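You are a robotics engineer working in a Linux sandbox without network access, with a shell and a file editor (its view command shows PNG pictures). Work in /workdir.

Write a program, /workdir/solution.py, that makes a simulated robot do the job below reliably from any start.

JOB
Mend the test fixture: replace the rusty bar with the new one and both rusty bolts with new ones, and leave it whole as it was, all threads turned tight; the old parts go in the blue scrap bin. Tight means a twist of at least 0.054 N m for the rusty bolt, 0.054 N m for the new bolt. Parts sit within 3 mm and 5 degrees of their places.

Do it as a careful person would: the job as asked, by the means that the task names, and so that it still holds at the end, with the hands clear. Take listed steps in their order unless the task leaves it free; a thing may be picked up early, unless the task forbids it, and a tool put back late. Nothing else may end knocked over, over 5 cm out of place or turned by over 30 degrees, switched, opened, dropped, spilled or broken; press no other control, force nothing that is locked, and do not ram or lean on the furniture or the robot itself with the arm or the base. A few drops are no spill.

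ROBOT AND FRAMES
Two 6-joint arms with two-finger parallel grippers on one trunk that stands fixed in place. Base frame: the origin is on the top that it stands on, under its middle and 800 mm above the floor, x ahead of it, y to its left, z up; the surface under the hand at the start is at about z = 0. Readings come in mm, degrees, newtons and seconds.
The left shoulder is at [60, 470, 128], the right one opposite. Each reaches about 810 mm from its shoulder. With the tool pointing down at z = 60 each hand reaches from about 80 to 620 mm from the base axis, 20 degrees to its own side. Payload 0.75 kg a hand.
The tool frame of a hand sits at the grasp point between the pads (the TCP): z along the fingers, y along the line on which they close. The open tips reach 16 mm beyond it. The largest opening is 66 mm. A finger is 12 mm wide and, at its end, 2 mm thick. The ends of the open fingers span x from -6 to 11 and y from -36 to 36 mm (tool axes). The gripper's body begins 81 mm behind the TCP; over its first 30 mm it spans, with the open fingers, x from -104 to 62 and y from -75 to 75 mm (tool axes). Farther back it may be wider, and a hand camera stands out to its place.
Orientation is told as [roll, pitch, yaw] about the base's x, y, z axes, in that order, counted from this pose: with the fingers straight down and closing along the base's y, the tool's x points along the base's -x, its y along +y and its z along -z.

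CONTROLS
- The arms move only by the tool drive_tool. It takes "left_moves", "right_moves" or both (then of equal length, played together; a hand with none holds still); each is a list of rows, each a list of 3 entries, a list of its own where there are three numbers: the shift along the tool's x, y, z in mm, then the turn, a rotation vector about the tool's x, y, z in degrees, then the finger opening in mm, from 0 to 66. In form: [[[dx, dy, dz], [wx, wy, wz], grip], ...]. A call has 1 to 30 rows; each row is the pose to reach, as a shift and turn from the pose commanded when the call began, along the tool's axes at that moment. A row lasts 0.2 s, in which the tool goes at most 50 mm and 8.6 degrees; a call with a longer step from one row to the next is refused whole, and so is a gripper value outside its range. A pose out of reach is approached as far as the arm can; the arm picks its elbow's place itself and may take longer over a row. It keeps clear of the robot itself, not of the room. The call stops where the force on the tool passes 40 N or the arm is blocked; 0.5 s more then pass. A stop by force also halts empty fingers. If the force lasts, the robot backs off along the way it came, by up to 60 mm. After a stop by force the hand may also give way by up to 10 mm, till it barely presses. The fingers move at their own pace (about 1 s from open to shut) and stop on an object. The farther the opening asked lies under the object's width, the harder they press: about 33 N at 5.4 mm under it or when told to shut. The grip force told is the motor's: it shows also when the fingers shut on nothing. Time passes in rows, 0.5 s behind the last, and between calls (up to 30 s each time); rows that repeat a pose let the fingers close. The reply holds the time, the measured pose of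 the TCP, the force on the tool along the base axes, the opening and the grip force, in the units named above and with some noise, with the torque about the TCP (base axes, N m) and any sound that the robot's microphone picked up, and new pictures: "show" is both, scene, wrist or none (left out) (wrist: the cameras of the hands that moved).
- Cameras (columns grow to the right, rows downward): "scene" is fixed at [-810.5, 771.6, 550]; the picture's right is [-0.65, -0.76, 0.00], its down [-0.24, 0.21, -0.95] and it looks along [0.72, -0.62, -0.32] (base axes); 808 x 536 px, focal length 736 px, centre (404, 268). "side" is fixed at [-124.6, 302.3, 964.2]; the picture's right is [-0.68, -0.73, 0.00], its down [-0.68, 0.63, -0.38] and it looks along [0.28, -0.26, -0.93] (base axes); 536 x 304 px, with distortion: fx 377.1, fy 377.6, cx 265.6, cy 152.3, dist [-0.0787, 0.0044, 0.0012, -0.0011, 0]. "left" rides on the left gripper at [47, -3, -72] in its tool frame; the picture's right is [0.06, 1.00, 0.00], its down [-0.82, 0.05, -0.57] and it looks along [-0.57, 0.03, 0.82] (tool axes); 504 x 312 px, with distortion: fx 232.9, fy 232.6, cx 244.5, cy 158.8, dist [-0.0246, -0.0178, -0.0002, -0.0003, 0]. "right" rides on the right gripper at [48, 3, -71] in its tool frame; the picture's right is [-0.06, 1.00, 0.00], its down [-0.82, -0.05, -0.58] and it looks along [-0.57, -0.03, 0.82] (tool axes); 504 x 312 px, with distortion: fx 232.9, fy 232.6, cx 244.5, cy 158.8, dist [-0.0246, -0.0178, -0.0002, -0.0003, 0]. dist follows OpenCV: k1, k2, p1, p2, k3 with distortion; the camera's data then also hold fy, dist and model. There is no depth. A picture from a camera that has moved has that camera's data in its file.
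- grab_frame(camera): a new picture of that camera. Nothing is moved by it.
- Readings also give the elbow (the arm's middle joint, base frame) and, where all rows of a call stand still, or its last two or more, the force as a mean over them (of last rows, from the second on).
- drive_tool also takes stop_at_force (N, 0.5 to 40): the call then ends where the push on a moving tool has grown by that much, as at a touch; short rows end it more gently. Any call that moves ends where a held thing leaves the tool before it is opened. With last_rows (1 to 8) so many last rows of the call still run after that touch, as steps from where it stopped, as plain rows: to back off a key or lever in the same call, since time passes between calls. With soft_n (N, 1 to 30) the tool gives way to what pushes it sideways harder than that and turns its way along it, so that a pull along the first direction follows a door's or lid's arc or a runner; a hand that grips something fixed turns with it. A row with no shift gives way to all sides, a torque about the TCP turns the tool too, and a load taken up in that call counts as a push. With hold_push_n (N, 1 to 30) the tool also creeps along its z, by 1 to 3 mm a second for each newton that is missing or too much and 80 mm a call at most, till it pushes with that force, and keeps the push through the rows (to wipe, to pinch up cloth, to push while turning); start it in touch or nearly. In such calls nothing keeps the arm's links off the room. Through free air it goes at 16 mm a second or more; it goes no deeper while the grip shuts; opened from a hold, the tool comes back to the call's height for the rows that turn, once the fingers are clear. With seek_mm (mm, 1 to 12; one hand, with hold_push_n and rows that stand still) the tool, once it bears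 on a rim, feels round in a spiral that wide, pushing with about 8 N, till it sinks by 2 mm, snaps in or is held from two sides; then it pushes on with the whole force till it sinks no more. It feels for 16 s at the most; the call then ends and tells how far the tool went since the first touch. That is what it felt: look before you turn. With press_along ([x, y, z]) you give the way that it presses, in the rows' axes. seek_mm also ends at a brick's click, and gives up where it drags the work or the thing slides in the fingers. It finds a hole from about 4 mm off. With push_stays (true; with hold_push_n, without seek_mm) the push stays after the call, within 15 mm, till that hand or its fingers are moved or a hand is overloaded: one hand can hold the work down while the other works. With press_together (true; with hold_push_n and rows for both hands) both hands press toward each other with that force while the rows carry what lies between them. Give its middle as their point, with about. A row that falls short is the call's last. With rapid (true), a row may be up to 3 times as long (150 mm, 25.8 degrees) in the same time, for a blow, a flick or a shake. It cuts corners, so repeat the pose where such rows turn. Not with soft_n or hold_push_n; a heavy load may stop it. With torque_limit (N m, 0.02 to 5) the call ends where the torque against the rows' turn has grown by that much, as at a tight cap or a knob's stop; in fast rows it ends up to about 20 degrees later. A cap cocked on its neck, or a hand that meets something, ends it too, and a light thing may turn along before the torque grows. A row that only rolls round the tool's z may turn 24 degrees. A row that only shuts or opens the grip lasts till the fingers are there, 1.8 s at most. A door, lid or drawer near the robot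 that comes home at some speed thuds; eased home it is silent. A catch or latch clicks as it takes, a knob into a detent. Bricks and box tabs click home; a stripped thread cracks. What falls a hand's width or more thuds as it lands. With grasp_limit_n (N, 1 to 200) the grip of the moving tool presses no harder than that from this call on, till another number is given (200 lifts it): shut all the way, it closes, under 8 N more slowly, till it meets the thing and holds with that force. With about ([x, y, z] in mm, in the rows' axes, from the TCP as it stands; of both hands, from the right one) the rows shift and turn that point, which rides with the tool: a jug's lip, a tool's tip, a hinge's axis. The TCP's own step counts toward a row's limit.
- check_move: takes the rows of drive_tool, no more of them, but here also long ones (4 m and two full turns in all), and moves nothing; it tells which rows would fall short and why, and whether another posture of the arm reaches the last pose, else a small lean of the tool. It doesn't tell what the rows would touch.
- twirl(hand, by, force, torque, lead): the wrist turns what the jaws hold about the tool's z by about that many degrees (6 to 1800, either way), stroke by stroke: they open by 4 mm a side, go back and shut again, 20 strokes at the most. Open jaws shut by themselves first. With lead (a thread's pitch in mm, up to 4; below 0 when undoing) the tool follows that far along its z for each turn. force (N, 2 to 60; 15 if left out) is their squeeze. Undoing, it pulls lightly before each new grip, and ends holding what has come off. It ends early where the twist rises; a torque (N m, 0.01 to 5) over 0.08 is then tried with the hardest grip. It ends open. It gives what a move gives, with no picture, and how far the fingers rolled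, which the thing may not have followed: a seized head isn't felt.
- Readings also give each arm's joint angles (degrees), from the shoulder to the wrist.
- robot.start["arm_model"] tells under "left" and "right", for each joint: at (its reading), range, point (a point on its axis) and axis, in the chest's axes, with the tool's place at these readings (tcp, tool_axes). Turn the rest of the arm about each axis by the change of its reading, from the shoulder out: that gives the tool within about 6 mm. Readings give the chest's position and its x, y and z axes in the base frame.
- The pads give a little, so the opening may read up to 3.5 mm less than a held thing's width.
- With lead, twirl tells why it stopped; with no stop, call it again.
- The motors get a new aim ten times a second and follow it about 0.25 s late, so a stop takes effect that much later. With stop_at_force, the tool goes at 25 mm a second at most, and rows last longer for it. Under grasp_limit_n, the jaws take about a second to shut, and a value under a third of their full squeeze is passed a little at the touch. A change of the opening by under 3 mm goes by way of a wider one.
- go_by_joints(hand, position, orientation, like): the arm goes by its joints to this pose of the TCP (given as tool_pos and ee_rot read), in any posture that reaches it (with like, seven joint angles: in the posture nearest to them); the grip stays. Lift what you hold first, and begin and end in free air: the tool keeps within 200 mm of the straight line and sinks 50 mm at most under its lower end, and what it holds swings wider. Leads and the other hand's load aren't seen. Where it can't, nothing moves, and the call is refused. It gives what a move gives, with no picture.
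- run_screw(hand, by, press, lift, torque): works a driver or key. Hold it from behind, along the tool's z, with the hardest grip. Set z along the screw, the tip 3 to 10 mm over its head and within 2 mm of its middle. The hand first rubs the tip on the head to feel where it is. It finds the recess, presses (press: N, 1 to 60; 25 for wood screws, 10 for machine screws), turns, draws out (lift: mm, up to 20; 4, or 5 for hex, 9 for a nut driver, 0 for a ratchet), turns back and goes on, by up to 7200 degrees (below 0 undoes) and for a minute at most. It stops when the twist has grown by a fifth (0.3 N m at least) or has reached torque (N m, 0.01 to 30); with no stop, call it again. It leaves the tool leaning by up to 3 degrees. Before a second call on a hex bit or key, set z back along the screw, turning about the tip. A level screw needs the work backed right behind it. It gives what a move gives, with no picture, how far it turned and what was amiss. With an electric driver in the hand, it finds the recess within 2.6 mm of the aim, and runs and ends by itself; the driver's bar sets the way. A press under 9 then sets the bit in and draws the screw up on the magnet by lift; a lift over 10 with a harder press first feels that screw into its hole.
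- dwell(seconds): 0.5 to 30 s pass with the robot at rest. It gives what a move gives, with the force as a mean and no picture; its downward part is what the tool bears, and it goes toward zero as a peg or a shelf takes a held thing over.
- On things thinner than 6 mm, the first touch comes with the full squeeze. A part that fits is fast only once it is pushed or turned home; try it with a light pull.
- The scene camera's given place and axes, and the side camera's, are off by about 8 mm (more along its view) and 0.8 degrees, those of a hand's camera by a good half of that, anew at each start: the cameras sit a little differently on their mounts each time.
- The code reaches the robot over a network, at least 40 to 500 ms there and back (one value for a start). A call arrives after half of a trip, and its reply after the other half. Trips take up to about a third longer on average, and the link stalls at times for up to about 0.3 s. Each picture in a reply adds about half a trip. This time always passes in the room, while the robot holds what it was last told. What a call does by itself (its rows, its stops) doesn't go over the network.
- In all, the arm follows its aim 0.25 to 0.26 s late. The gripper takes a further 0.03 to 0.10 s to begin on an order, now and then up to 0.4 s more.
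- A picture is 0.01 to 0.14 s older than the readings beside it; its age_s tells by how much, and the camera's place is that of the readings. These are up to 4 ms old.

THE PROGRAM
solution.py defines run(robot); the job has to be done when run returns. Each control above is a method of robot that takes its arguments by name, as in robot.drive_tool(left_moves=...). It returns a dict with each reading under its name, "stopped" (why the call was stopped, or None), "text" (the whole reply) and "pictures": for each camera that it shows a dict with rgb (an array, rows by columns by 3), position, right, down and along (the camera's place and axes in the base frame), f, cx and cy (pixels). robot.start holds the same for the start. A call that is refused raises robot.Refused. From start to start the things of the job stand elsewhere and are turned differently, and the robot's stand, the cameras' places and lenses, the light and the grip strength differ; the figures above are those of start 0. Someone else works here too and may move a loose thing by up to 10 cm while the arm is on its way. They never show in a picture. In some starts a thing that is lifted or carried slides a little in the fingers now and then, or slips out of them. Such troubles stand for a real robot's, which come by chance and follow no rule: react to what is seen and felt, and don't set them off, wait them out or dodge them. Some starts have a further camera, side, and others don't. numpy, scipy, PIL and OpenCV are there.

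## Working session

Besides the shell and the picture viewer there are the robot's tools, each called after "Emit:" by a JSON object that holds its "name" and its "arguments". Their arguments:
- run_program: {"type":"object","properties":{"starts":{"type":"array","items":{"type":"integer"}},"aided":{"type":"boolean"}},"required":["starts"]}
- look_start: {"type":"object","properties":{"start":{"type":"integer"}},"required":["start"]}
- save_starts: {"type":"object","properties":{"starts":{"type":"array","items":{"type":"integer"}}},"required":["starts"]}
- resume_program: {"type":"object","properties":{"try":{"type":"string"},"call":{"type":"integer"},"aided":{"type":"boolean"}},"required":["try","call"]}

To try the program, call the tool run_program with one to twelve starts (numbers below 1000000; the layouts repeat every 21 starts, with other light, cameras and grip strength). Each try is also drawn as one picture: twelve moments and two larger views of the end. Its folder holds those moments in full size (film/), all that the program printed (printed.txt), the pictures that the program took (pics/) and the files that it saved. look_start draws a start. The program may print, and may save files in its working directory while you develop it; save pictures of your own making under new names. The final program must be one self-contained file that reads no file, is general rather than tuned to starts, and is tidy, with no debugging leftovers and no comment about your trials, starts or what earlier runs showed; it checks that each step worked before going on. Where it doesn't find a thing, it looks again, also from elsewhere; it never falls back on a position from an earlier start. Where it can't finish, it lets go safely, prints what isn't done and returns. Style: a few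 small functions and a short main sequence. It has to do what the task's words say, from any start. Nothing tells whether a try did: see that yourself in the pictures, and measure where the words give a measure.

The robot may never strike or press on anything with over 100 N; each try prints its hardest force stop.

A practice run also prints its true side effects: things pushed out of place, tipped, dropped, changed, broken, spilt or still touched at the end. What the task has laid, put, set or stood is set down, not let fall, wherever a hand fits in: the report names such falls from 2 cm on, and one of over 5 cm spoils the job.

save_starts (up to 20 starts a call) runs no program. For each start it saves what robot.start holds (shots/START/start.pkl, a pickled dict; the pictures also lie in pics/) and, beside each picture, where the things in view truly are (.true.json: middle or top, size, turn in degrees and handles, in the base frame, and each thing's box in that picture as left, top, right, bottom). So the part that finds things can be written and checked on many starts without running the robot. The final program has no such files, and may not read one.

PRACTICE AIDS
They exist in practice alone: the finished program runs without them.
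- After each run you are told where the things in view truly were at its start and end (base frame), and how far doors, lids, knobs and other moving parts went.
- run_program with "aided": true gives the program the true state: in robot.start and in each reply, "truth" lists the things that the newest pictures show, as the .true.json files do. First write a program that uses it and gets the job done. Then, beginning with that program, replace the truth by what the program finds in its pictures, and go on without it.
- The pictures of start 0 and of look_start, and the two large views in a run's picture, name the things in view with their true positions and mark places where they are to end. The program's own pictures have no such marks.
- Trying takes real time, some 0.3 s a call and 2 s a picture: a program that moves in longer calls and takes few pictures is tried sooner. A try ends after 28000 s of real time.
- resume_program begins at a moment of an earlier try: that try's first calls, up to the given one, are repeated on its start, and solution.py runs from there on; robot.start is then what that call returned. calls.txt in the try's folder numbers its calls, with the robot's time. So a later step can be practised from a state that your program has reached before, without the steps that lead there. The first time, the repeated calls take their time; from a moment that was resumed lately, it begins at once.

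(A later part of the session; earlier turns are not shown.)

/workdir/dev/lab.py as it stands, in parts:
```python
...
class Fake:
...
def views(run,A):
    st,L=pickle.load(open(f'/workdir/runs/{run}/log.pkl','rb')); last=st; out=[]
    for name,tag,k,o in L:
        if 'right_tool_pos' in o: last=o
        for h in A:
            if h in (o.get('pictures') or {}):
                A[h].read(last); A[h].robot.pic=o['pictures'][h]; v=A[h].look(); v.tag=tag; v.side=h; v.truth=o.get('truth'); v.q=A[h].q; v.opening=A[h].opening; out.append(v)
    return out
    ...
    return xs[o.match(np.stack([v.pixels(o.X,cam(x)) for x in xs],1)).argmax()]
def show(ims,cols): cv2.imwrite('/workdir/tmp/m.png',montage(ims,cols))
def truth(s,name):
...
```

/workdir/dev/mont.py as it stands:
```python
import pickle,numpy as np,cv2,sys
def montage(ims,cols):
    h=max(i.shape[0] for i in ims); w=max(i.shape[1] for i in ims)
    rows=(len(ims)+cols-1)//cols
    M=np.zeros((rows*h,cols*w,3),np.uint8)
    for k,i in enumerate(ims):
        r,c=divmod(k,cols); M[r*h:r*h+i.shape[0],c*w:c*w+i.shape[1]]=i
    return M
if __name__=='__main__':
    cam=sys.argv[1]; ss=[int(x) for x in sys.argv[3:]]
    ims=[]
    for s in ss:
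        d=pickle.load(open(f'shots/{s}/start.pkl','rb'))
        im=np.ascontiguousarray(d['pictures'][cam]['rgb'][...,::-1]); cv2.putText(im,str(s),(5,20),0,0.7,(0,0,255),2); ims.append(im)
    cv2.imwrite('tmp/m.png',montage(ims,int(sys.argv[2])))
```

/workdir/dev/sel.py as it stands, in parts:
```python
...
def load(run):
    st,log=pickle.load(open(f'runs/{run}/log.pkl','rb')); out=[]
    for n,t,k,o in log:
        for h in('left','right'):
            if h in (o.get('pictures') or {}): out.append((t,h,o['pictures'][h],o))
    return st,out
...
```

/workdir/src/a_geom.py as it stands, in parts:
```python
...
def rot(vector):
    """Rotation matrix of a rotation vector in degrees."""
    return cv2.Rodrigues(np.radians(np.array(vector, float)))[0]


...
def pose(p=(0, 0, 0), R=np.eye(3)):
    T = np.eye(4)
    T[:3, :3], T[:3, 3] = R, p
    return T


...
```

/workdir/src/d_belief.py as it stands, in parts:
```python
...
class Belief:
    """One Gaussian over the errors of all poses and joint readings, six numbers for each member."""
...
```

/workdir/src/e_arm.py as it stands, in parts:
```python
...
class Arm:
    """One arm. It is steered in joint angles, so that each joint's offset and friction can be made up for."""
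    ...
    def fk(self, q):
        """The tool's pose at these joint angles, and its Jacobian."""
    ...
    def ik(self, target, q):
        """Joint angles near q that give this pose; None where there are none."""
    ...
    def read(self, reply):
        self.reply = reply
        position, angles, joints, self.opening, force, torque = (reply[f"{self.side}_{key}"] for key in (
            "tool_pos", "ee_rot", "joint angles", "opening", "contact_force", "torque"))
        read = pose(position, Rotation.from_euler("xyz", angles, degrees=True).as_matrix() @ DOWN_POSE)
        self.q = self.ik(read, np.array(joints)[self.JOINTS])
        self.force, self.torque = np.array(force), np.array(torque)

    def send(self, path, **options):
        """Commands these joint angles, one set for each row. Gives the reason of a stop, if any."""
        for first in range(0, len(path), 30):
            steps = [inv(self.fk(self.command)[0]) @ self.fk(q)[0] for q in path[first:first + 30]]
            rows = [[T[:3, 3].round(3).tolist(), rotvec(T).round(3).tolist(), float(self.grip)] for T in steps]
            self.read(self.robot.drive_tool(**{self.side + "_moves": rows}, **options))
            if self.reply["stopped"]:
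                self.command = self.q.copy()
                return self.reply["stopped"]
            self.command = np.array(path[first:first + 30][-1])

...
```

```bash
cd /workdir; cat $(ls -d runs/* | tail -1)/out.txt | sed 's/\.0\b//g; s/  */ /g' | cut -c1-170
```

```text
 28.6 18 > unscrew rusty bolt -28
 28.6 18 > inspect right
 30.4 20 fit test fixture 0.70/315 moved [ 0.9 3.9 -0.5 -1.4 0.3 2.7] at [120.9 -19.1 0. ] 89 0 ([120, -20, 27], -90, 0)
 30.4 20 fit rusty bar 0.95/61 moved [-0.6 -0.9 0.2 -0. -0. 0.7] at [120.5 -19.7 63. ] 90 0 ([120, -20, 63], -90, 0)
 32.6 22 fit test fixture 0.75/244 moved [1.1 0.1 0.4 0.1 0.1 0.2] at [120.4 -20.1 0. ] 90 0 ([120, -20, 27], -90, 0)
 32.6 22 fit rusty bar 0.95/63 moved [ 0.7 -0. 0.4 -0. -0.1 0.2] at [120.4 -20.8 63. ] 90 0 ([120, -20, 63], -90, 0)
 34.7 23 > wrench right -28 -60
 44.9 28 go [ 0.3 -0.3 0.1 -0. -0. -0.2] F [0.5 3.4 0.8] Tz 0 op 16
 143.2 82 go [ 0.8 0.4 -0.6 -0.1 -0. -0. ] F [ 1.4 5.1 -0.3] Tz 0.01 op 16.3
 147.2 84 go [-0.1 0.6 -1.9 -0.2 -0.1 -0.1] F [ 0.1 2.3 -0.6] Tz -0.03 op 15.8
 147.2 84 > scrap rusty bolt
 150 86 fit blue scrap bin 0.84/120 moved [ 0.1 2.2 3. -0.1 -0. 0.5] at [ 53.4 -214.7 -0. ] -33 0 ([55, -216, 38], -123, 0)
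 150 86 fit rusty bolt held 0.77/22 moved [-0.2 0.3 3.1 0.7 0.2 -0.6] at [ 52.6 -233.3 219.5] 61 0.6 ([54, -234, 202], 150, 1)
 155 88 go [-0.2 0.2 0.5 0. -0.3 0. ] F [ 0.2 0.3 -1.2] Tz -0.06 op 15.8
 156.9 89 go [ 0.3 0.6 0.4 0.2 -0.2 -0.1] F [ 0.1 1.5 -1.2] Tz -0.05 op 15.8
 159.6 91 go [ 0.5 -0.6 0.8 0.2 -0.2 -0.2] F [-0.3 -1.6 -2.4] Tz 0 op 22.6
 161.4 92 > unscrew rusty bolt 28
 161.4 92 > inspect right
 163.8 94 fit test fixture 0.68/327 moved [-0.4 0.2 -2.2 0. -0.1 -0.2] at [120.9 -18.2 0. ] 90 0 ([120, -20, 27], -90, 0)
 163.8 94 fit rusty bar 0.93/95 moved [ 0. -0.2 0.3 0. -0.1 -0.2] at [120.9 -19.4 63. ] 90 0 ([120, -20, 63], -90, 0)
 167.7 97 fit test fixture 0.65/191 moved [ 1.4 0.3 -0.4 -0. -0.3 0.3] at [120.5 -21.2 0. ] 90 0 ([120, -20, 27], -90, 0)
 167.7 97 fit rusty bar 0.95/43 moved [ 1.4 -0.2 0.6 -0. 0. -0. ] at [120.8 -21.7 63. ] 90 0 ([120, -20, 63], -90, 0)
 169.8 98 > wrench right 28 -60
 178.4 102 go [ 0.4 1.4 -0.2 0.2 -0.3 0.3] F [1.9 1.2 0.4] Tz 0.01 op 16.2
 183.3 105 go [-0.1 -0.1 -5.8 -0.5 -0. 0.3] F [ 0.2 3. -1.5] Tz -0.01 op 30.3
 192.2 110 go [ 0.2 1. -3. 0. -0. -0.1] F [1.1 5.1 0.4] Tz 0 op 30.2
 279.7 158 go [-1.5 0.3 0.1 -0.1 0.1 0.1] F [-1.2 3.5 -0.5] Tz 0.01 op 16.4
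 283.7 160 go [ 0.2 -0.6 -1. -0.2 -0.1 -0.1] F [-0.1 4.2 0.4] Tz 0 op 15.9
 283.7 160 > scrap rusty bolt
 286.7 162 fit blue scrap bin 0.92/87 moved [ 0.2 -0.3 1.1 0. -0.2 -0.3] at [ 53.3 -216.3 -0. ] -33 0 ([55, -216, 38], -123, 0)
 286.7 162 fit rusty bolt held 0.77/22 moved [ 0.3 0.2 2.7 0.6 1. -1.5] at [ 51.1 -234.4 217.3] 62 0.3 ([52, -236, 200], 150, 1)
 291.7 164 go [ 1.4 0.2 0.7 0.4 -0.2 -0.1] F [ 0.5 0.6 -1.9] Tz -0.04 op 15.9
 293.5 165 go [ 1.5 0.4 0.5 0.3 -0.3 -0. ] F [-0.5 2.7 -2.3] Tz 0 op 15.9
 296.2 167 go [ 1.8 -1.6 1.1 0.4 -0.4 -0.1] F [ 0.9 -3.4 -1.5] Tz -0.02 op 22.8
 298 168 > inspect right
 300.6 170 fit test fixture 0.68/342 moved [ 1.4 2.6 -0.5 -0.2 0.3 -1.6] at [120.3 -19.9 0.1] 91 0 ([118, -22, 27], -89, 0)
 300.6 170 fit rusty bar 0.97/120 moved [-0.1 0.1 -0. -0. 0. -0.5] at [120.9 -20.9 63. ] 91 0 ([119, -22, 63], -88, 0)
 304.6 173 fit test fixture 0.72/179 moved [ 1.2 0.7 0.3 0. -0.1 0.1] at [120.1 -21.2 0.1] 90 0 ([118, -22, 27], -89, 0)
 304.6 173 fit rusty bar 0.97/113 moved [-0. 0.2 0.6 -0. 0.1 0.1] at [120.7 -21.3 62.9] 91 0 ([119, -22, 63], -88, 0)
 308 175 True
 309.9 176 go [ 0.2 -0.6 -5.4 -0.6 -0. -0.1] F [ 0.8 5.2 -3.7] Tz 0.03 op 25.8
 309.9 177 fit rusty bar held 0.85/96 moved [-0.3 0.1 0.6 -0.2 -0.2 0.1] at [120.8 -21.7 87. ] 90 0.4 ([119, -23, 88], -89, 1)
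 309.9 177 > scrap rusty bar
 314.9 179 go [-1.2 -2.2 1.6 0.9 -0. 0.1] F [ 0.4 0. -1.5] Tz 0.04 op 25.8
 314.9 180 fit blue scrap bin 0.68/111 moved [-1.9 0.1 0.1 0. 0. 0.5] at [ 54.7 -214.1 -0. ] -34 0 ([55, -216, 38], -123, 0)
 314.9 180 fit rusty bar held 0.80/97 moved [-0.1 0. 0.1 -0.3 -0. -0.1] at [ 50.8 -234.4 217.8] 60 1.3 ([52, -236, 216], -119, 1)
 322.3 182 go [ 0.8 1.3 0.8 0.3 -0.1 -0.2] F [-0.5 2. -3.2] Tz -0.02 op 25.8
 324.1 183 go [ 0.5 1.2 1.1 0.3 -0.2 -0.2] F [ 0.1 1.6 -3.5] Tz -0.05 op 25.8
 326.9 185 go [ 0.9 -0.8 2.7 0.7 -0.2 0. ] F [-0.7 -5. 0.7] Tz 0.04 op 31.6
 328.7 186 > inspect right
 334 188 fit test fixture 0.71/333 moved [-0.3 -0.2 -1.4 0. -0. -0.3] at [120.4 -20.3 0.1] 91 0 ([118, -22, 27], -89, 0)
 334 188 > inspect left
 342.6 191 fit test fixture 0.74/317 moved [-0.6 1.1 8.1 -1.4 0.2 0.2] at [118.7 -20.7 0.1] 92 0 ([118, -22, 27], -89, 0)
 342.6 191 > pick new bar
 348 193 fit new bar 0.93/140 moved [ 0.3 4. -0.3 -0.2 -0.4 -0.5] at [173.7 277.2 13. ] -154 0 ([176, 276, 13], -154, 0)
 351.9 196 fit new bar 0.89/138 moved [-1.3 -1.6 -0.9 0. -0.3 -0.2] at [174.8 276.5 13. ] -154 0 ([176, 276, 13], -154, 0)
 354.1 198 fit new bar 0.80/129 moved [-0.3 -0.7 -1.2 0.3 -0. -0.4] at [175.2 276.2 13. ] -154 0.1 ([176, 276, 13], -154, 0)
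 359.5 202 fit new bar held 0.66/116 moved [-1.2 0. -0.4 -0.5 -0.8 -0. ] at [176.1 276. 42.8] -153 0.8 ([177, 275, 42], -154, 0)
 359.5 202 > seat_bar new bar
 366.6 204 go [-0.7 -0.8 -3.3 0.8 -0. -0. ] F [ 0.8 -1.1 -0.2] Tz -0.02 op 25.4
 368.2 206 fit new bar held 0.79/112 moved [ 0.3 -0.1 -0.3 0.4 0.3 0.1] at [119.7 -22. 116.6] 91 0.8 ([117, -24, 116], 92, 2)
 368.2 206 fit test fixture 0.58/92 moved [-4.2 4. 0.5 -0. -0.5 -0.1] at [119.9 -22.5 0.1] 92 0 ([118, -22, 27], -89, 0)
 370.2 207 go [-0. 1.3 -3.9 0.8 -0.1 -0.3] F [-0.3 8.7 -4.3] Tz 0.01 op 25.4
 370.2 208 fit new bar held 0.87/112 moved [ 0.3 -0.1 -0.3 0.2 0.1 0. ] at [119.8 -20.7 79.5] 92 0.9 ([121, -25, 78], 91, 1)
 370.2 208 fit test fixture 0.48/107 moved [ 4.5 -3.2 0.5 0.1 0.7 -0.1] at [117.8 -21.7 0.1] 92 0 ([118, -22, 27], -89, 0)
 375.3 211 go [ 1. -1.4 5.8 -0.3 -0.4 -0.3] F [-0.7 2.7 3.2] Tz -0.05 op 25.4
 378.4 213 go [ 0.2 0.5 -4. 0.6 -0.1 0. ] F [ 0.5 -5.4 0.2] Tz 0.04 op 37.4
 378.4 213 > inspect left
 380.1 214 go [ 0.6 -1.3 -4. 0.5 -0.1 -0.2] F [ 0.4 -7.5 1.2] Tz 0.01 op 65.4
 382.3 216 fit test fixture 0.76/307 moved [-0.2 -0.5 0.9 0.1 0. 0.2] at [117.7 -22.2 0.1] 92 0 ([118, -22, 27], -89, 0)
 382.3 216 fit new bar 0.88/118 moved [-2. 0.1 -2.7 0.4 -2.6 0.1] at [117.8 -22.3 66. ] 92 2.7 ([119, -24, 65], 91, 3)
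 382.3 216 > pick new bolt
 387.8 219 fit new bolt 0.79/43 moved [-4. -1.1 2.9 0.1 -0.3 0.2] at [201.4 54.2 36.8] -177 0.4 ([202, 59, 20], 3, 0)
 393.2 222 fit new bolt 0.80/45 moved [ 1.4 1.3 -2.3 -0.4 -0.2 -0.7] at [202.3 56.9 36.9] -176 0.4 ([202, 59, 20], 3, 0)
 396.7 224 fit new bolt 0.88/41 moved [ 1.1 1. -1.5 -0.2 -0. -0.2] at [203.1 58.2 37. ] -176 0.4 ([202, 59, 20], 3, 0)
 401.9 228 fit new bolt held 0.97/31 moved [-0.7 -0. 0.1 -0.8 1.3 0.2] at [201.7 58.3 64.7] -176 1.5 ([201, 60, 48], 3, 1)
 401.9 228 > insert new bolt -28
 408.1 232 fit new bolt held 0.77/30 moved [ 0. -0. -0.2 0. -0. -0.1] at [119.5 -49.4 146.2] -180 0.3 ([119, -49, 130], -1, 1)
 408.1 232 fit test fixture 0.77/101 moved [ 2. -0.9 -0.3 -0.1 0.1 -0.7] at [117.8 -21.1 0.1] 92 0 ([118, -22, 27], -89, 0)
 408.1 232 fit new bar 0.90/49 moved [-0.8 0.4 0.2 0.3 0.2 0.1] at [118.3 -22.9 66.1] 92 2.4 ([119, -24, 65], 91, 3)
 410.1 234 fit new bolt held 0.93/30 moved [ 0.1 0. 0. 0. 0.4 -0.2] at [120.9 -48.5 124.2] -180 0.7 ([121, -48, 107], -1, 1)
 410.1 234 fit test fixture 0.70/108 moved [-0.6 0.4 0.3 -0.1 -0.1 0. ] at [117.7 -20.8 0.1] 92 0 ([118, -22, 27], -89, 0)
 410.1 234 fit new bar 0.84/45 moved [ 0.1 0.1 0.1 0.1 0.2 -0.1] at [118.3 -22.8 66.1] 92 2.2 ([119, -24, 65], 91, 3)
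 419.6 240 go [-0.4 -0.5 1.4 -0.2 0.1 -0.2] F [ 0.4 -2.5 -0.7] Tz 0.01 op 15.8
 421.7 241 go [-0.4 -0.1 1. -0.2 -0.1 -0.2] F [-0.3 2.1 -1. ] Tz 0.03 op 15.8
 424.4 243 go [ 0.9 -1.5 -1.1 0.2 -0.1 0.1] F [ 0.8 -8.5 0.8] Tz -0.05 op 28.8
 424.4 243 > pick new bolt
 434.8 247 fit new bolt 0.93/42 moved [-7.9 1.1 -1.6 -0.8 -0.9 0.5] at [ 42.7 287.8 37.2] -155 0.4 ([45, 290, 20], 25, 0)
 441.4 251 fit new bolt 0.91/44 moved [ 2.2 -0.1 0.3 0.1 0.1 -0.3] at [ 44.9 288.2 37.2] -154 0.4 ([45, 290, 20], 25, 0)
 444.6 253 fit new bolt 0.95/39 moved [ 0.7 -0.2 0.6 0. 0.1 -0.2] at [ 45.4 288. 37.1] -154 0.4 ([45, 290, 20], 25, 0)
 449.8 257 fit new bolt held 1.00/26 moved [-1.1 0.1 0.2 0.9 0.2 0.2] at [ 46.2 286.8 68.1] -155 0.2 ([47, 289, 51], 25, 0)
 449.8 257 > insert new bolt 28
 456.6 260 go [ 2.4 0.4 -1.9 0.4 0.3 0.2] F [ 0.8 -2.1 0. ] Tz 0.01 op 15.6
 456.6 261 fit new bolt held 0.85/27 moved [-0. 0.2 0.1 0.4 0.4 0.7] at [120.3 7.9 143.4] -121 0.9 ([118, 9, 125], 60, 1)
 456.6 261 fit test fixture 0.72/184 moved [-2.3 4. 0.4 -0.3 -0.4 0.8] at [118. -20.6 0.1] 92 0.1 ([118, -22, 27], -89, 0)
 456.6 261 fit new bar 0.91/78 moved [ 2.4 -0.5 -1.9 -0.1 0. -0.1] at [118. -21. 66.3] 92 2.3 ([118, -22, 65], 91, 3)
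 458.6 262 go [-1.1 1.6 -2.8 0.7 0.1 0. ] F [-1.1 2.3 -2.3] Tz 0 op 15.6
 458.6 263 fit new bolt held 0.88/24 moved [ 0.3 -0. -0.3 0.3 -0.4 0.5] at [116.3 11. 120. ] -121 0.3 ([116, 12, 103], 60, 0)
 458.6 263 fit test fixture 0.70/145 moved [-1.8 0.9 1.1 -0.2 -0.1 0.1] at [118.5 -23. 0.1] 93 0.1 ([118, -22, 27], -89, 0)
 458.6 263 fit new bar 0.85/48 moved [-0.3 0.3 0.3 -0.1 -0.1 -0.1] at [118.2 -21. 66.4] 93 2.3 ([118, -22, 65], 91, 3)
 468 269 go [ 0.2 -0.6 2.9 -0.4 -0.2 -0.3] F [ 0.5 1.2 -0.5] Tz 0 op 15.5
 469.5 270 go [ 0.5 -0.6 -1.8 0.1 -0.2 -0. ] F [-0.2 -3.9 -1.6] Tz 0.01 op 15.5
 470.9 271 go [ 0.6 0.2 -3.9 0.5 -0.1 -0. ] F [ 0.1 -2.6 -0.6] Tz 0.02 op 15.5
 470.9 272 fit new bolt held 0.84/25 moved [ 0.1 0. -0.2 0.3 -0.1 0.4] at [118.1 9.3 119. ] -121 0.4 ([118, 10, 101], 60, 1)
 470.9 272 fit test fixture 0.82/144 moved [-5.3 0.2 2.1 -0.1 -0.6 0.1] at [118.2 -24.7 0.1] 93 0.1 ([118, -22, 27], -89, 0)
 470.9 272 fit new bar 0.80/46 moved [ 1.2 -0.1 -0.3 -0.1 0.1 -0.3] at [118.1 -20.3 66.3] 93 2.3 ([119, -21, 63], 91, 0)
 480.5 278 go [-0.4 -0.6 0.5 0.1 0.1 0.1] F [ 0.2 -2.8 -0.4] Tz 0.01 op 15.5
 482.5 279 go [ 0.7 -0.2 1.1 -0.2 -0. 0.1] F [ 0.7 -2.7 0. ] Tz 0.02 op 15.5
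 485.2 281 go [ 0.2 0.5 -0.9 0.2 -0.1 -0.4] F [-0.1 -0.9 -1.2] Tz 0.02 op 28.8
 485.2 281 > screw new bolt -28
 485.2 281 > inspect right
 495.3 285 fit test fixture 0.73/310 moved [-3.3 -1.8 -0.2 0. -0. 1.6] at [118.6 -23.7 0.1] 92 0.1 ([118, -22, 27], -89, 0)
 495.3 285 fit new bar 0.91/67 moved [ 1.2 -0.3 0.5 -0.1 0.1 1.3] at [118.1 -20.2 66.2] 92 2.4 ([118, -21, 63], 91, 0)
 498.7 287 go [ 0.5 1.3 2.8 0.4 -0. 0.1] F [ 0.4 -1.4 0.3] Tz -0.01 op 65.3
 498.7 288 fit test fixture 0.69/232 moved [-0.1 -0.6 0. -0. 0. 0. ] at [118.3 -23.2 0.1] 92 0.1 ([118, -22, 27], -89, 0)
 498.7 288 fit new bar 0.73/60 moved [ 0.2 -0.3 0.8 -0. -0. -0.4] at [118.2 -20.7 65.9] 92 2.4 ([118, -21, 63], 91, 0)
 600 343 ! ['stroke'] ['stopped in row 1 (right hand): the held thing left the tool; the commanded pose is now the measured one']
 606.4 348 ! ['stroke'] ['stopped in row 1 (right hand): the held thing left the tool; the commanded pose is now the measured one']
 612.7 353 ! ['stroke'] ['stopped in row 1 (right hand): the held thing left the tool; the commanded pose is now the measured one']
 618.9 358 ! ['stroke'] ['stopped in row 1 (right hand): the held thing left the tool; the commanded pose is now the measured one']
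 620.1 359 > wrench right -28 70
 621.5 360 go [ 0. -0.3 -3.6 -0.3 0. 0.5] F [ 0.6 5.1 -0.9] Tz 0 op 30
 623 361 go [-1.1 -1.1 -2.7 -0.4 0.3 0.2] F [ 0.6 3.2 -2. ] Tz 0.01 op 30
 630.2 365 ! ['wrench'] ['stopped in row 10 (right hand): the held thing left the tool; the commanded pose is now the measured one']
 630.2 365 go [-5.2 -7.3 -1.9 -1.6 0.9 18.9] F [0.5 0. 1.5] Tz -0.02 op 0.1
 633.3 367 > screw new bolt 28
 633.3 367 > inspect right
 635.2 369 fit test fixture 0.60/309 moved [-5.9 -0.4 -3.9 0.1 -1. -0.8] at [118.2 -23.5 0.1] 93 0.1 ([119, -11, 27], -88, 0)
 635.2 369 fit new bar 0.91/67 moved [-5.2 -0.1 0.8 0. -0.3 -0.3] at [118.3 -18.7 65.7] 93 2.5 ([119, -11, 63], 92, 0)
 639.1 372 fit test fixture 0.78/174 moved [-4.5 -1.3 1.1 -0. -0.3 0. ] at [118.6 -24.4 0.1] 93 0.1 ([119, -11, 27], -88, 0)
 639.1 372 fit new bar 0.87/39 moved [-0.1 -0.4 1. -0. 0. 0.3] at [118.2 -18.9 65.5] 92 2.6 ([119, -11, 63], 92, 0)
 713.2 412 ! ['stroke'] ['stopped in row 8 (right hand): the torque grew by the amount asked; the commanded pose is now the measured one']
 714.3 413 > wrench right 28 70
 729.8 420 ! ['wrench'] ['stopped in row 3 (right hand): the torque grew by the amount asked; the commanded pose is now the measured one']
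 729.8 420 go [-6.8 1. 0.8 -0.1 -0. 64.3] F [-0.1 -3.8 0.5] Tz 0.04 op 17.4
 732.5 422 go [-0.3 -0.5 -3.9 -0.6 0.1 0.1] F [-0.2 1.5 -1.4] Tz 0.04 op 30.6
 732.5 422 > inspect right
 736.1 425 fit test fixture 0.65/311 moved [ 1. 1. 3.3 -0.2 0.6 0. ] at [118.2 -23.1 0.1] 92 0.1 ([119, -11, 27], -88, 0)
 736.1 425 fit new bar 0.96/67 moved [-0.2 0.1 0.3 0. -0. -0.7] at [118.3 -18.5 65.4] 92 2.6 ([119, -11, 63], 92, 0)
```

```bash
cd /workdir && cat > dev/t15.py <<'EOF'
from lab import *
import matplotlib; matplotlib.use('Agg'); import matplotlib.pyplot as plt
run=sys.argv[1]; st,L=pickle.load(open(f'/workdir/runs/{run}/log.pkl','rb'))
fig,ax=plt.subplots(4,2,figsize=(11,8))
for c,h in enumerate(('right','left')):
    A=Arm(Fake(st),h,Belief()); C=A.fk(A.q)[0]; D=[]
    for i,(name,tag,k,o) in enumerate(L):
        if name!='drive_tool' or h+'_moves' not in k: continue
        rows=k[h+'_moves']; q0=A.q.copy(); A.read(o); R=[C@pose(r[0],rot(r[1])) for r in rows]; C=R[-1]
        if o['stopped']: C=A.fk(A.q)[0]; continue
        if len(rows)>3 and rows[-2]==rows[-3]:
            lead=A.ik(R[-2],A.q); rest=A.ik(R[-1],A.q); D.append((o['t'],A.q-q0,lead-A.q,lead-rest,A.q,A.opening<28))
    t,dq,lag,f,q,held=(np.array(x) for x in zip(*D))
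    for r,j in enumerate((0,1,2,4)):
        m=abs(dq[:,j])>.25; ax[r,c].scatter(t[m],lag[m,j],c=np.where(f[m,j]>0,'r','b'),s=np.where(held[m],30,8)); ax[r,c].scatter(t[m],f[m,j],c='k',s=3); ax[r,c].grid(); ax[r,c].set_title(f'{h} j{j}',fontsize=8)
        if j==1: ax[r,c].plot(t,q[:,1]/50,'g-',lw=.5)
plt.tight_layout(); plt.savefig('/workdir/tmp/m.png',dpi=90)
EOF
python3 dev/t15.py 013_start0
```

```text
Traceback (most recent call last):
  File "/workdir/dev/t15.py", line 2, in <module>
    import matplotlib; matplotlib.use('Agg'); import matplotlib.pyplot as plt
    ^^^^^^^^^^^^^^^^^
ModuleNotFoundError: No module named 'matplotlib'
```

```bash
cd /workdir && wc -l src/*.py dev/*.py && cat src/a_geom.py src/b_models.py
```

```text
  126 src/a_geom.py
   48 src/b_models.py
  117 src/c_view.py
   71 src/d_belief.py
  133 src/e_arm.py
   73 src/g_bench.py
  211 src/h_job.py
   76 dev/arm0.py
   31 dev/base.py
   15 dev/crop.py
   15 dev/e1.py
   30 dev/e2.py
   14 dev/e3.py
   17 dev/e4.py
   13 dev/e5.py
   27 dev/e6.py
   17 dev/e7.py
   38 dev/e8.py
   45 dev/fit0.py
   52 dev/harness.py
   48 dev/lab.py
   23 dev/lib.py
    7 dev/mk.py
   15 dev/mont.py
    9 dev/mp.py
   16 dev/sel.py
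    7 dev/summ.py
   16 dev/t1.py
    6 dev/t10.py
    9 dev/t11.py
   46 dev/t12.py
   12 dev/t13.py
    5 dev/t14.py
   17 dev/t15.py
   63 dev/t2.py
   15 dev/t3.py
   63 dev/t4.py
   54 dev/t5.py
   24 dev/t6.py
   18 dev/t7.py
   14 dev/t8.py
    8 dev/t9.py
   14 dev/vis0.py
 1678 total
import cv2
import numpy as np
from scipy import ndimage
from scipy.optimize import least_squares
from scipy.spatial import ConvexHull
from scipy.spatial.transform import Rotation

# ---------------------------------------------------------------- poses

UP = np.array([0.0, 0.0, 1.0])
DOWN_POSE = np.diag([-1.0, 1.0, -1.0])
inv, norm = np.linalg.inv, np.linalg.norm


def unit(v):
    return v / norm(v, axis=-1, keepdims=True)


def rot(vector):
    """Rotation matrix of a rotation vector in degrees."""
    return cv2.Rodrigues(np.radians(np.array(vector, float)))[0]


def rotvec(R):
    return Rotation.from_matrix(R[:3, :3]).as_rotvec(degrees=True)


def pose(p=(0, 0, 0), R=np.eye(3)):
    T = np.eye(4)
    T[:3, :3], T[:3, 3] = R, p
    return T


def flat(x, y, z, yaw):
    return pose((x, y, z), rot((0, 0, yaw)))


def raised(T, height):
    return pose((0, 0, height)) @ T


def facing(yaw, pitch=0):
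    """The tool's orientation with its camera looking toward yaw, the fingers leaning that way by pitch."""
    return rot((0, 0, yaw)) @ rot((0, -pitch, 0)) @ DOWN_POSE


def nudge(T, v):
    """T shifted by v[:3] and turned in place by v[3:], both in its parent's axes."""
    return pose(T[:3, 3] + v[:3], rot(v[3:6]) @ T[:3, :3])


def gap(A, B):
    """The nudge that takes B to A."""
    return np.r_[A[:3, 3] - B[:3, 3], rotvec(A[:3, :3] @ B[:3, :3].T)]


def apply(T, X):
    return np.asarray(X, float) @ T[:3, :3].T + T[:3, 3]


def heading(v):
    return np.degrees(np.arctan2(v[1], v[0]))


def wrap(angle, period=360):
    return (angle + period / 2) % period - period / 2


def angle_between(a, b):
    return np.degrees(np.arccos(np.clip(unit(a) @ unit(b), -1, 1)))


# ---------------------------------------------------------------- shapes

class Solid:
    """A convex piece of a thing; its kind tells how its outline looks."""

    def __init__(self, points, kind):
        self.points, self.kind = np.asarray(points, float), kind
        hull = ConvexHull(self.points)
        self.faces, self.middle = hull.equations, self.points.mean(0)
        self.planes = np.unique(hull.equations.round(6), axis=0)
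        face, corner = np.nonzero(hull.neighbors > np.arange(len(self.faces))[:, None])
        self.sides = np.c_[face, hull.neighbors[face, corner]]
        self.ends = self.points[np.c_[hull.simplices[face, (corner + 1) % 3],
                                      hull.simplices[face, (corner + 2) % 3]]]

    def moved(self, T, kind=None):
        return Solid(apply(T, self.points), kind or self.kind)

    def hit(self, eye, rays):
        """How far along each ray the piece is met; inf where it is missed."""
        slope = rays @ self.planes[:, :3].T
        t = -(self.planes[:, :3] @ eye + self.planes[:, 3]) / np.where(slope == 0, 1e-12, slope)
        near, far = np.where(slope < 0, t, 0).max(1), np.where(slope >= 0, t, np.inf).min(1)
        return np.where(near < far, near, np.inf)

    def rim(self, eye, step):
        """Points on the outline seen from eye, each with its way along and its way out."""
        front = self.faces[:, :3] @ eye + self.faces[:, 3] > 0
        a, b = self.ends[front[self.sides[:, 0]] != front[self.sides[:, 1]]].transpose(1, 0, 2)
        count = np.maximum(1, np.round(norm(np.cross(b - a, unit(a - eye)), axis=1) / step)).astype(int)
        edge = np.repeat(np.arange(len(a)), count)
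        share = (np.arange(len(edge)) - (np.cumsum(count) - count)[edge] + 0.5) / count[edge]
        X, along = a[edge] + (b - a)[edge] * share[:, None], unit(b - a)[edge]
        out = unit(np.cross(along, X - eye))
        return X, along, out * np.sign(((X - self.middle) * out).sum(1))[:, None]

    def depth(self, X):
        """How deep each point lies inside; below zero it is outside."""
        return -(X @ self.planes[:, :3].T + self.planes[:, 3]).max(-1)

    def wire(self):
        """Points along the edges."""
        return np.linspace(self.ends[:, 0], self.ends[:, 1], 7).reshape(-1, 3)


def block(half_x, half_y, z0, z1, kind, x=0, y=0):
    return Solid([(x + a, y + b, z) for a in (-half_x, half_x) for b in (-half_y, half_y)
                  for z in (z0, z1)], kind)


def post(radius, z0, z1, kind, x=0, y=0, sides=16):
    a = np.arange(sides) * 2 * np.pi / sides
    return Solid([(x + radius * c, y + radius * s, z) for c, s in zip(np.cos(a), np.sin(a))
                  for z in (z0, z1)], kind)
# ---------------------------------------------------------------- the parts, each in its own frame

HOLES = (-28, 28)
SEAT = flat(0, 0, 63, 0)     # the bar's place on the fixture
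BAR_HALF = 13                # from the bar's middle to its foot and to the tops of its bosses
TIP, HEAD = 37.5, 3.5        # from the middle of a bolt's head to its tip and to the head's faces
PAD = np.array([4, 0, 11])   # where the pads bear, in the tool's frame

FIXTURE = [block(45, 85, 0, 16, "plate"), block(22.5, 52, 16, 50, "dark")]
FIXTURE += [block(17, 3.5, 50, 54, "dark", 0, y) for y in (-47, 47)]
FIXTURE += [post(2.3, 22.2, 22.3, "socket", x, y, 8) for x in (-32.2, 32.2) for y in (-70.8, 70.8)]
BIN = [Solid([(x, y, z) for x in (-52, 52) for y, z in ((-61, 0), (57, 0), (-69, 31), (-58, 76), (59, 76))], "blue"),
       block(52.5, 6, 64, 76, "blue", 0, 63.5)]
BOARD = [block(55, 65, 0, 8, "board"), block(13, 55, 8, 24, "strip", 32)]
SURROUNDINGS = [block(900, 900, -50, 0, "bench"), post(48, 0, 105, "trunk"),
                Solid([*post(26, 105, 106, "").points, *block(60, 90, 500, 501, "", -90).points], "trunk"),
                Solid([(x, y, z) for y in (-130, 500) for x, z in ((245, 0), (410, 265), (450, 0))], "far side")]


def bar_shape(kind):
    return ([block(13, 42, -BAR_HALF, 1, kind)] + [post(8, 1, BAR_HALF, kind, 0, y) for y in HOLES]
            + [post(5.5, BAR_HALF, BAR_HALF + 0.1, "socket", 0, y, 12) for y in HOLES])


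def bolt_shape(kind):
    return [post(5, -TIP, -HEAD, kind), post(9.81, -HEAD, HEAD, kind, sides=6)]


def both_fingers(opening, *parts):
    return [Solid((np.array(part) + (0, opening / 2, 0)) * (1, side, 1), "hand") for side in (-1, 1) for part in parts]


def fingers(opening):
    """The fingers as their own hand's camera sees them."""
    return both_fingers(
        opening,
        [(9.2, 0, 17), (9.2, 1, 17.2), (-0.6, 0, 16.2), (-0.6, 2, 16), (16.4, 17.8, -20), (16, 3.5, -20),
         (-17.6, 4.6, -30), (-17, 20, -30)],
        [(17, 3.5, -20), (-17.6, 4.6, -30), (22, 22, -22), (22, 60, -30), (-17, 60, -30), (27, 5, -45),
         (27, 60, -45), (-26, 6, -55), (-26, 60, -55), (20, 5, -62), (20, 60, -62)])


def hand(opening):
    """The room that the whole hand takes up."""
    finger = [(x, y, z) for xs, ys, z in (((-1, 9), (0, 2), 17), ((-27, 26), (0, 36), -62)) for x in xs for y in ys]
    mount = [(x, y, z) for x, z in ((-30, -95), (-104, -100), (-118, -125), (-100, -150), (30, -200)) for y in (-27, 27)]
    return both_fingers(opening, finger) + [block(32, 73, -111, -62, "hand"), block(20, 22, -100, -62, "hand", 42),
                                            Solid(mount, "hand")]
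```

```bash
cd /workdir && cat src/c_view.py src/d_belief.py
```

```text
# ---------------------------------------------------------------- pictures

# How the colour changes from inside a kind of piece to outside it (weights of R, G, B).
LOOKS = {"dark": (0.33, 0.33, 0.33), "plate": (0.33, 0.33, 0.33), "socket": (0.33, 0.33, 0.33),
         "rust": (-2.0, 2.0, 0.0), "brass": (-0.5, -0.7, 1.2), "blue": (0.4, 0.4, -0.8),
         "board": (0.7, 0.2, -0.6), "steel": (0.0, 0.0, 0.0)}


def told_camera(picture):
    axes = np.array([picture[k] for k in ("right", "down", "along")]).T
    return pose(picture["position"], Rotation.from_matrix(axes).as_matrix())


class View:
    """A picture with its lens; place(change) gives its camera's pose as its owner is corrected."""

    def __init__(self, picture, owner, place):
        self.rgb, self.owner, self.place = picture["rgb"].astype(np.float32), owner, place
        self.focal = np.array([picture["f"], picture.get("fy", picture["f"])])
        self.centre = np.array([picture["cx"], picture["cy"]])
        self.dist = np.array(picture.get("dist", np.zeros(5)), float)
        self.clear = np.zeros(self.rgb.shape[:2], np.uint8)
        self.clear[2:-2, 2:-2] = 1
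        self.slopes = None

    @property
    def camera(self):
        return self.place(np.zeros(6))

    def pixels(self, X, camera=None):
        camera = self.camera if camera is None else camera
        local = (X - camera[:3, 3]) @ camera[:3, :3]
        xy = local[..., :2] / np.maximum(local[..., 2:], 1.0)
        r2 = np.minimum((xy ** 2).sum(-1, keepdims=True), 2.0)
        return xy * (1 + r2 * (self.dist[0] + r2 * self.dist[1])) * self.focal + self.centre

    def rays(self, pixels):
        xy = seen = (np.asarray(pixels, float) - self.centre) / self.focal
        for _ in range(6):
            r2 = (xy ** 2).sum(-1, keepdims=True)
            xy = seen / (1 + r2 * (self.dist[0] + r2 * self.dist[1]))
        return np.concatenate([xy, np.ones_like(r2)], -1) @ self.camera[:3, :3].T

    def on_level(self, pixels, z):
        rays, eye = self.rays(pixels), self.camera[:3, 3]
        return eye + rays * (z - eye[2]) / np.minimum(rays[..., 2:], -1e-3)

    def at(self, image, pixels):
        u = np.clip(pixels + 0.5, 0, np.array(self.clear.shape[::-1]) - 1).astype(int)
        return image[u[..., 1], u[..., 0]]

    def mask(self, solids, camera=None, grow=0):
        mask = np.zeros_like(self.clear)
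        for solid in solids:
            corners = np.clip(self.pixels(solid.points, camera), -5000, 5000)
            cv2.fillConvexPoly(mask, cv2.convexHull(np.round(corners).astype(np.int32)), 1)
        return cv2.dilate(mask, np.ones((2 * grow + 1,) * 2, np.uint8))

    def gradient(self, pixels):
        """Colour slopes at these pixels: [..., colour, (right, down)]."""
        if self.slopes is None:
            soft = cv2.GaussianBlur(self.rgb, (0, 0), 1.0)
            self.slopes = np.stack([cv2.Sobel(soft, -1, 1, 0), cv2.Sobel(soft, -1, 0, 1)], -1) / 8
        return self.at(self.slopes, pixels)


class Outline:
    """The visible outline of a thing's pieces, as a camera placed in the thing's frame sees it."""

    def __init__(self, solids, view, camera, step=2.5, among=()):
        eye, every = camera[:3, 3], [*solids, *among]
        rims = [solid.rim(eye, step / 2 if solid.kind == "socket" else step) for solid in solids]
        X, along, out = (np.concatenate(part) for part in zip(*rims))
        owner = np.repeat(np.arange(len(solids)), [len(rim[0]) for rim in rims])
        kinds = np.array([solid.kind for solid in every] + ["nothing"])

        def first_hit(offset):
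            hits = np.array([solid.hit(eye, X + offset * out - eye) for solid in every])
            return np.where(np.isfinite(hits.min(0)), hits.argmin(0), -1), hits.min(0)

        inside, (outside, how_far), beyond = first_hit(-0.3)[0], first_hit(0.3), first_hit(1.2)[0]
        keep = (inside == owner) & (kinds[outside] != kinds[owner]) & (how_far > 0.97)
        keep &= (kinds[beyond] == kinds[outside]) & np.isin(kinds[owner], list(LOOKS))
        self.take(view, camera, X[keep], along[keep], out[keep], kinds[owner][keep])

    def take(self, view, camera, X, along, out, kinds):
        self.view, self.X, self.kinds, self.u = view, X, kinds, view.pixels(X, camera)
        across = unit(view.pixels(X + 0.1 * along, camera) - self.u + 1e-9)[:, ::-1] * (1, -1)
        self.normal = across * np.sign(((view.pixels(X + 0.1 * out, camera) - self.u) * across).sum(1))[:, None]
        self.look = np.array([LOOKS[kind] for kind in kinds]).reshape(-1, 3)

    def contrast(self, change):
        """Strength of colour changes [point, ..., colour] in the way each point expects them."""
        look = self.look.reshape(-1, *[1] * (change.ndim - 2), 3)
        return np.where(look.any(-1), (change * look).sum(-1), np.abs(change).max(-1))

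    def match(self, u):
        """How well the outline fits the picture at each of several places u[point, place]."""
        change = (self.view.gradient(u) * self.normal[:, None, None]).sum(-1)
        return (np.clip(self.contrast(change), 0, 8) * self.view.at(self.view.clear, u)).sum(0) / 8

    def snap(self, span):
        """Finds the picture's edge within span pixels of each point."""
        s = np.arange(-span - 1.5, span + 1.75, 0.5)
        path = (self.u[:, None] + self.normal[:, None] * s[:, None]).astype(np.float32)
        colours = cv2.remap(self.view.rgb, path, None, cv2.INTER_LINEAR) if len(path) else np.zeros((0, len(s), 3))
        strength, s = self.contrast(colours[:, 4:] - colours[:, :-4]), s[2:-2]
        k = (strength * np.exp(-0.5 * (s / span) ** 2))[:, 1:-1].argmax(1) + 1
        a, b, c = (strength[np.arange(len(k)), k + j] for j in (-1, 0, 1))
        self.shift = s[k] + 0.25 * np.clip((a - c) / np.minimum(a - 2 * b + c, -1e-6), -2, 2)
        self.edge = self.u + self.normal * self.shift[:, None]
        self.seen = self.view.at(self.view.clear, self.u) * self.view.at(self.view.clear, self.edge) > 0
        self.weight = self.seen * np.clip((b - 4) / 16, 0, 1)
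        return self

    def misfit(self, camera):
        return ((self.view.pixels(self.X, camera) - self.edge) * self.normal).sum(1) * self.weight
# ---------------------------------------------------------------- estimation

class Body:
    """A thing with its pose: in the room, or in the tool's frame while an arm holds it."""

    def __init__(self, name, solids, T):
        self.name, self.solids, self.pose, self.holder = name, solids, T, None

    def correct(self, change):
        self.pose = nudge(self.pose, change)

    @property
    def place(self):
        return self.holder.pose @ self.pose if self.holder else self.pose

    def pieces(self, frame=np.eye(4), kind=None):
        T = inv(frame) @ self.place
        return [solid.moved(T, kind) for solid in self.solids]


class Belief:
    """One Gaussian over the errors of all poses and joint readings, six numbers for each member."""

    def __init__(self):
        self.members, self.cov = [], np.zeros((0, 0))

    def add(self, member, spread):
        member.slot = len(self.cov) + np.arange(6)
        self.members.append(member)
        self.cov = np.pad(self.cov, (0, 6))
        return self.loosen(member, spread)

    def reset(self, member, T, spread):
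        member.pose = T
        self.cov[member.slot], self.cov[:, member.slot] = 0, 0
        return self.loosen(member, spread)

    def loosen(self, member, spread):
        self.cov[member.slot, member.slot] += np.square(spread) + 1e-6
        return member

    def fit(self, thing, view, among=(), shift=np.zeros(6), spans=(6, 4, 3, 2)):
        """Lays the thing's outline on the picture's edges, beginning with the thing nudged by shift.

        Gives the share of the outline that fits, its length in points, and a function that adopts the result."""
        slots = np.r_[thing.slot, view.owner.slot]
        root = np.linalg.cholesky(self.cov[np.ix_(slots, slots)])
        z = np.linalg.solve(root, np.r_[shift, np.zeros(6)])

        def camera(z):
            seen_from = thing.holder.mount if thing.holder else view.place(root[6:] @ z)
            return inv(nudge(thing.pose, root[:6] @ z)) @ seen_from

        for span in spans:
            outline = Outline(thing.solids, view, camera(z), among=among).snap(span)
            trust = min(1.0, 60 / max(1, outline.weight.sum())) / (0.2 * span) ** 2
            for _ in range(3):
                misfit = outline.misfit(camera(z))
                J = np.array([outline.misfit(camera(z + 0.01 * e)) - misfit for e in np.eye(12)]) / 0.01
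                weighted = J * trust / (1 + (misfit * 4 / span) ** 2)
                information = weighted @ J.T + np.eye(12)
                z = z - np.linalg.solve(information, weighted @ misfit + z)

        def adopt():
            gain = self.cov[:, slots] @ inv(root).T
            self.cov -= gain @ (np.eye(12) - inv(information)) @ gain.T
            for member in self.members:
                member.correct(gain[member.slot] @ z)

        good = (outline.weight > 0.25) & (abs(outline.misfit(camera(z))) < 0.9 * outline.weight)
        return good.sum() / max(1, outline.seen.sum()), outline.seen.sum(), adopt
```

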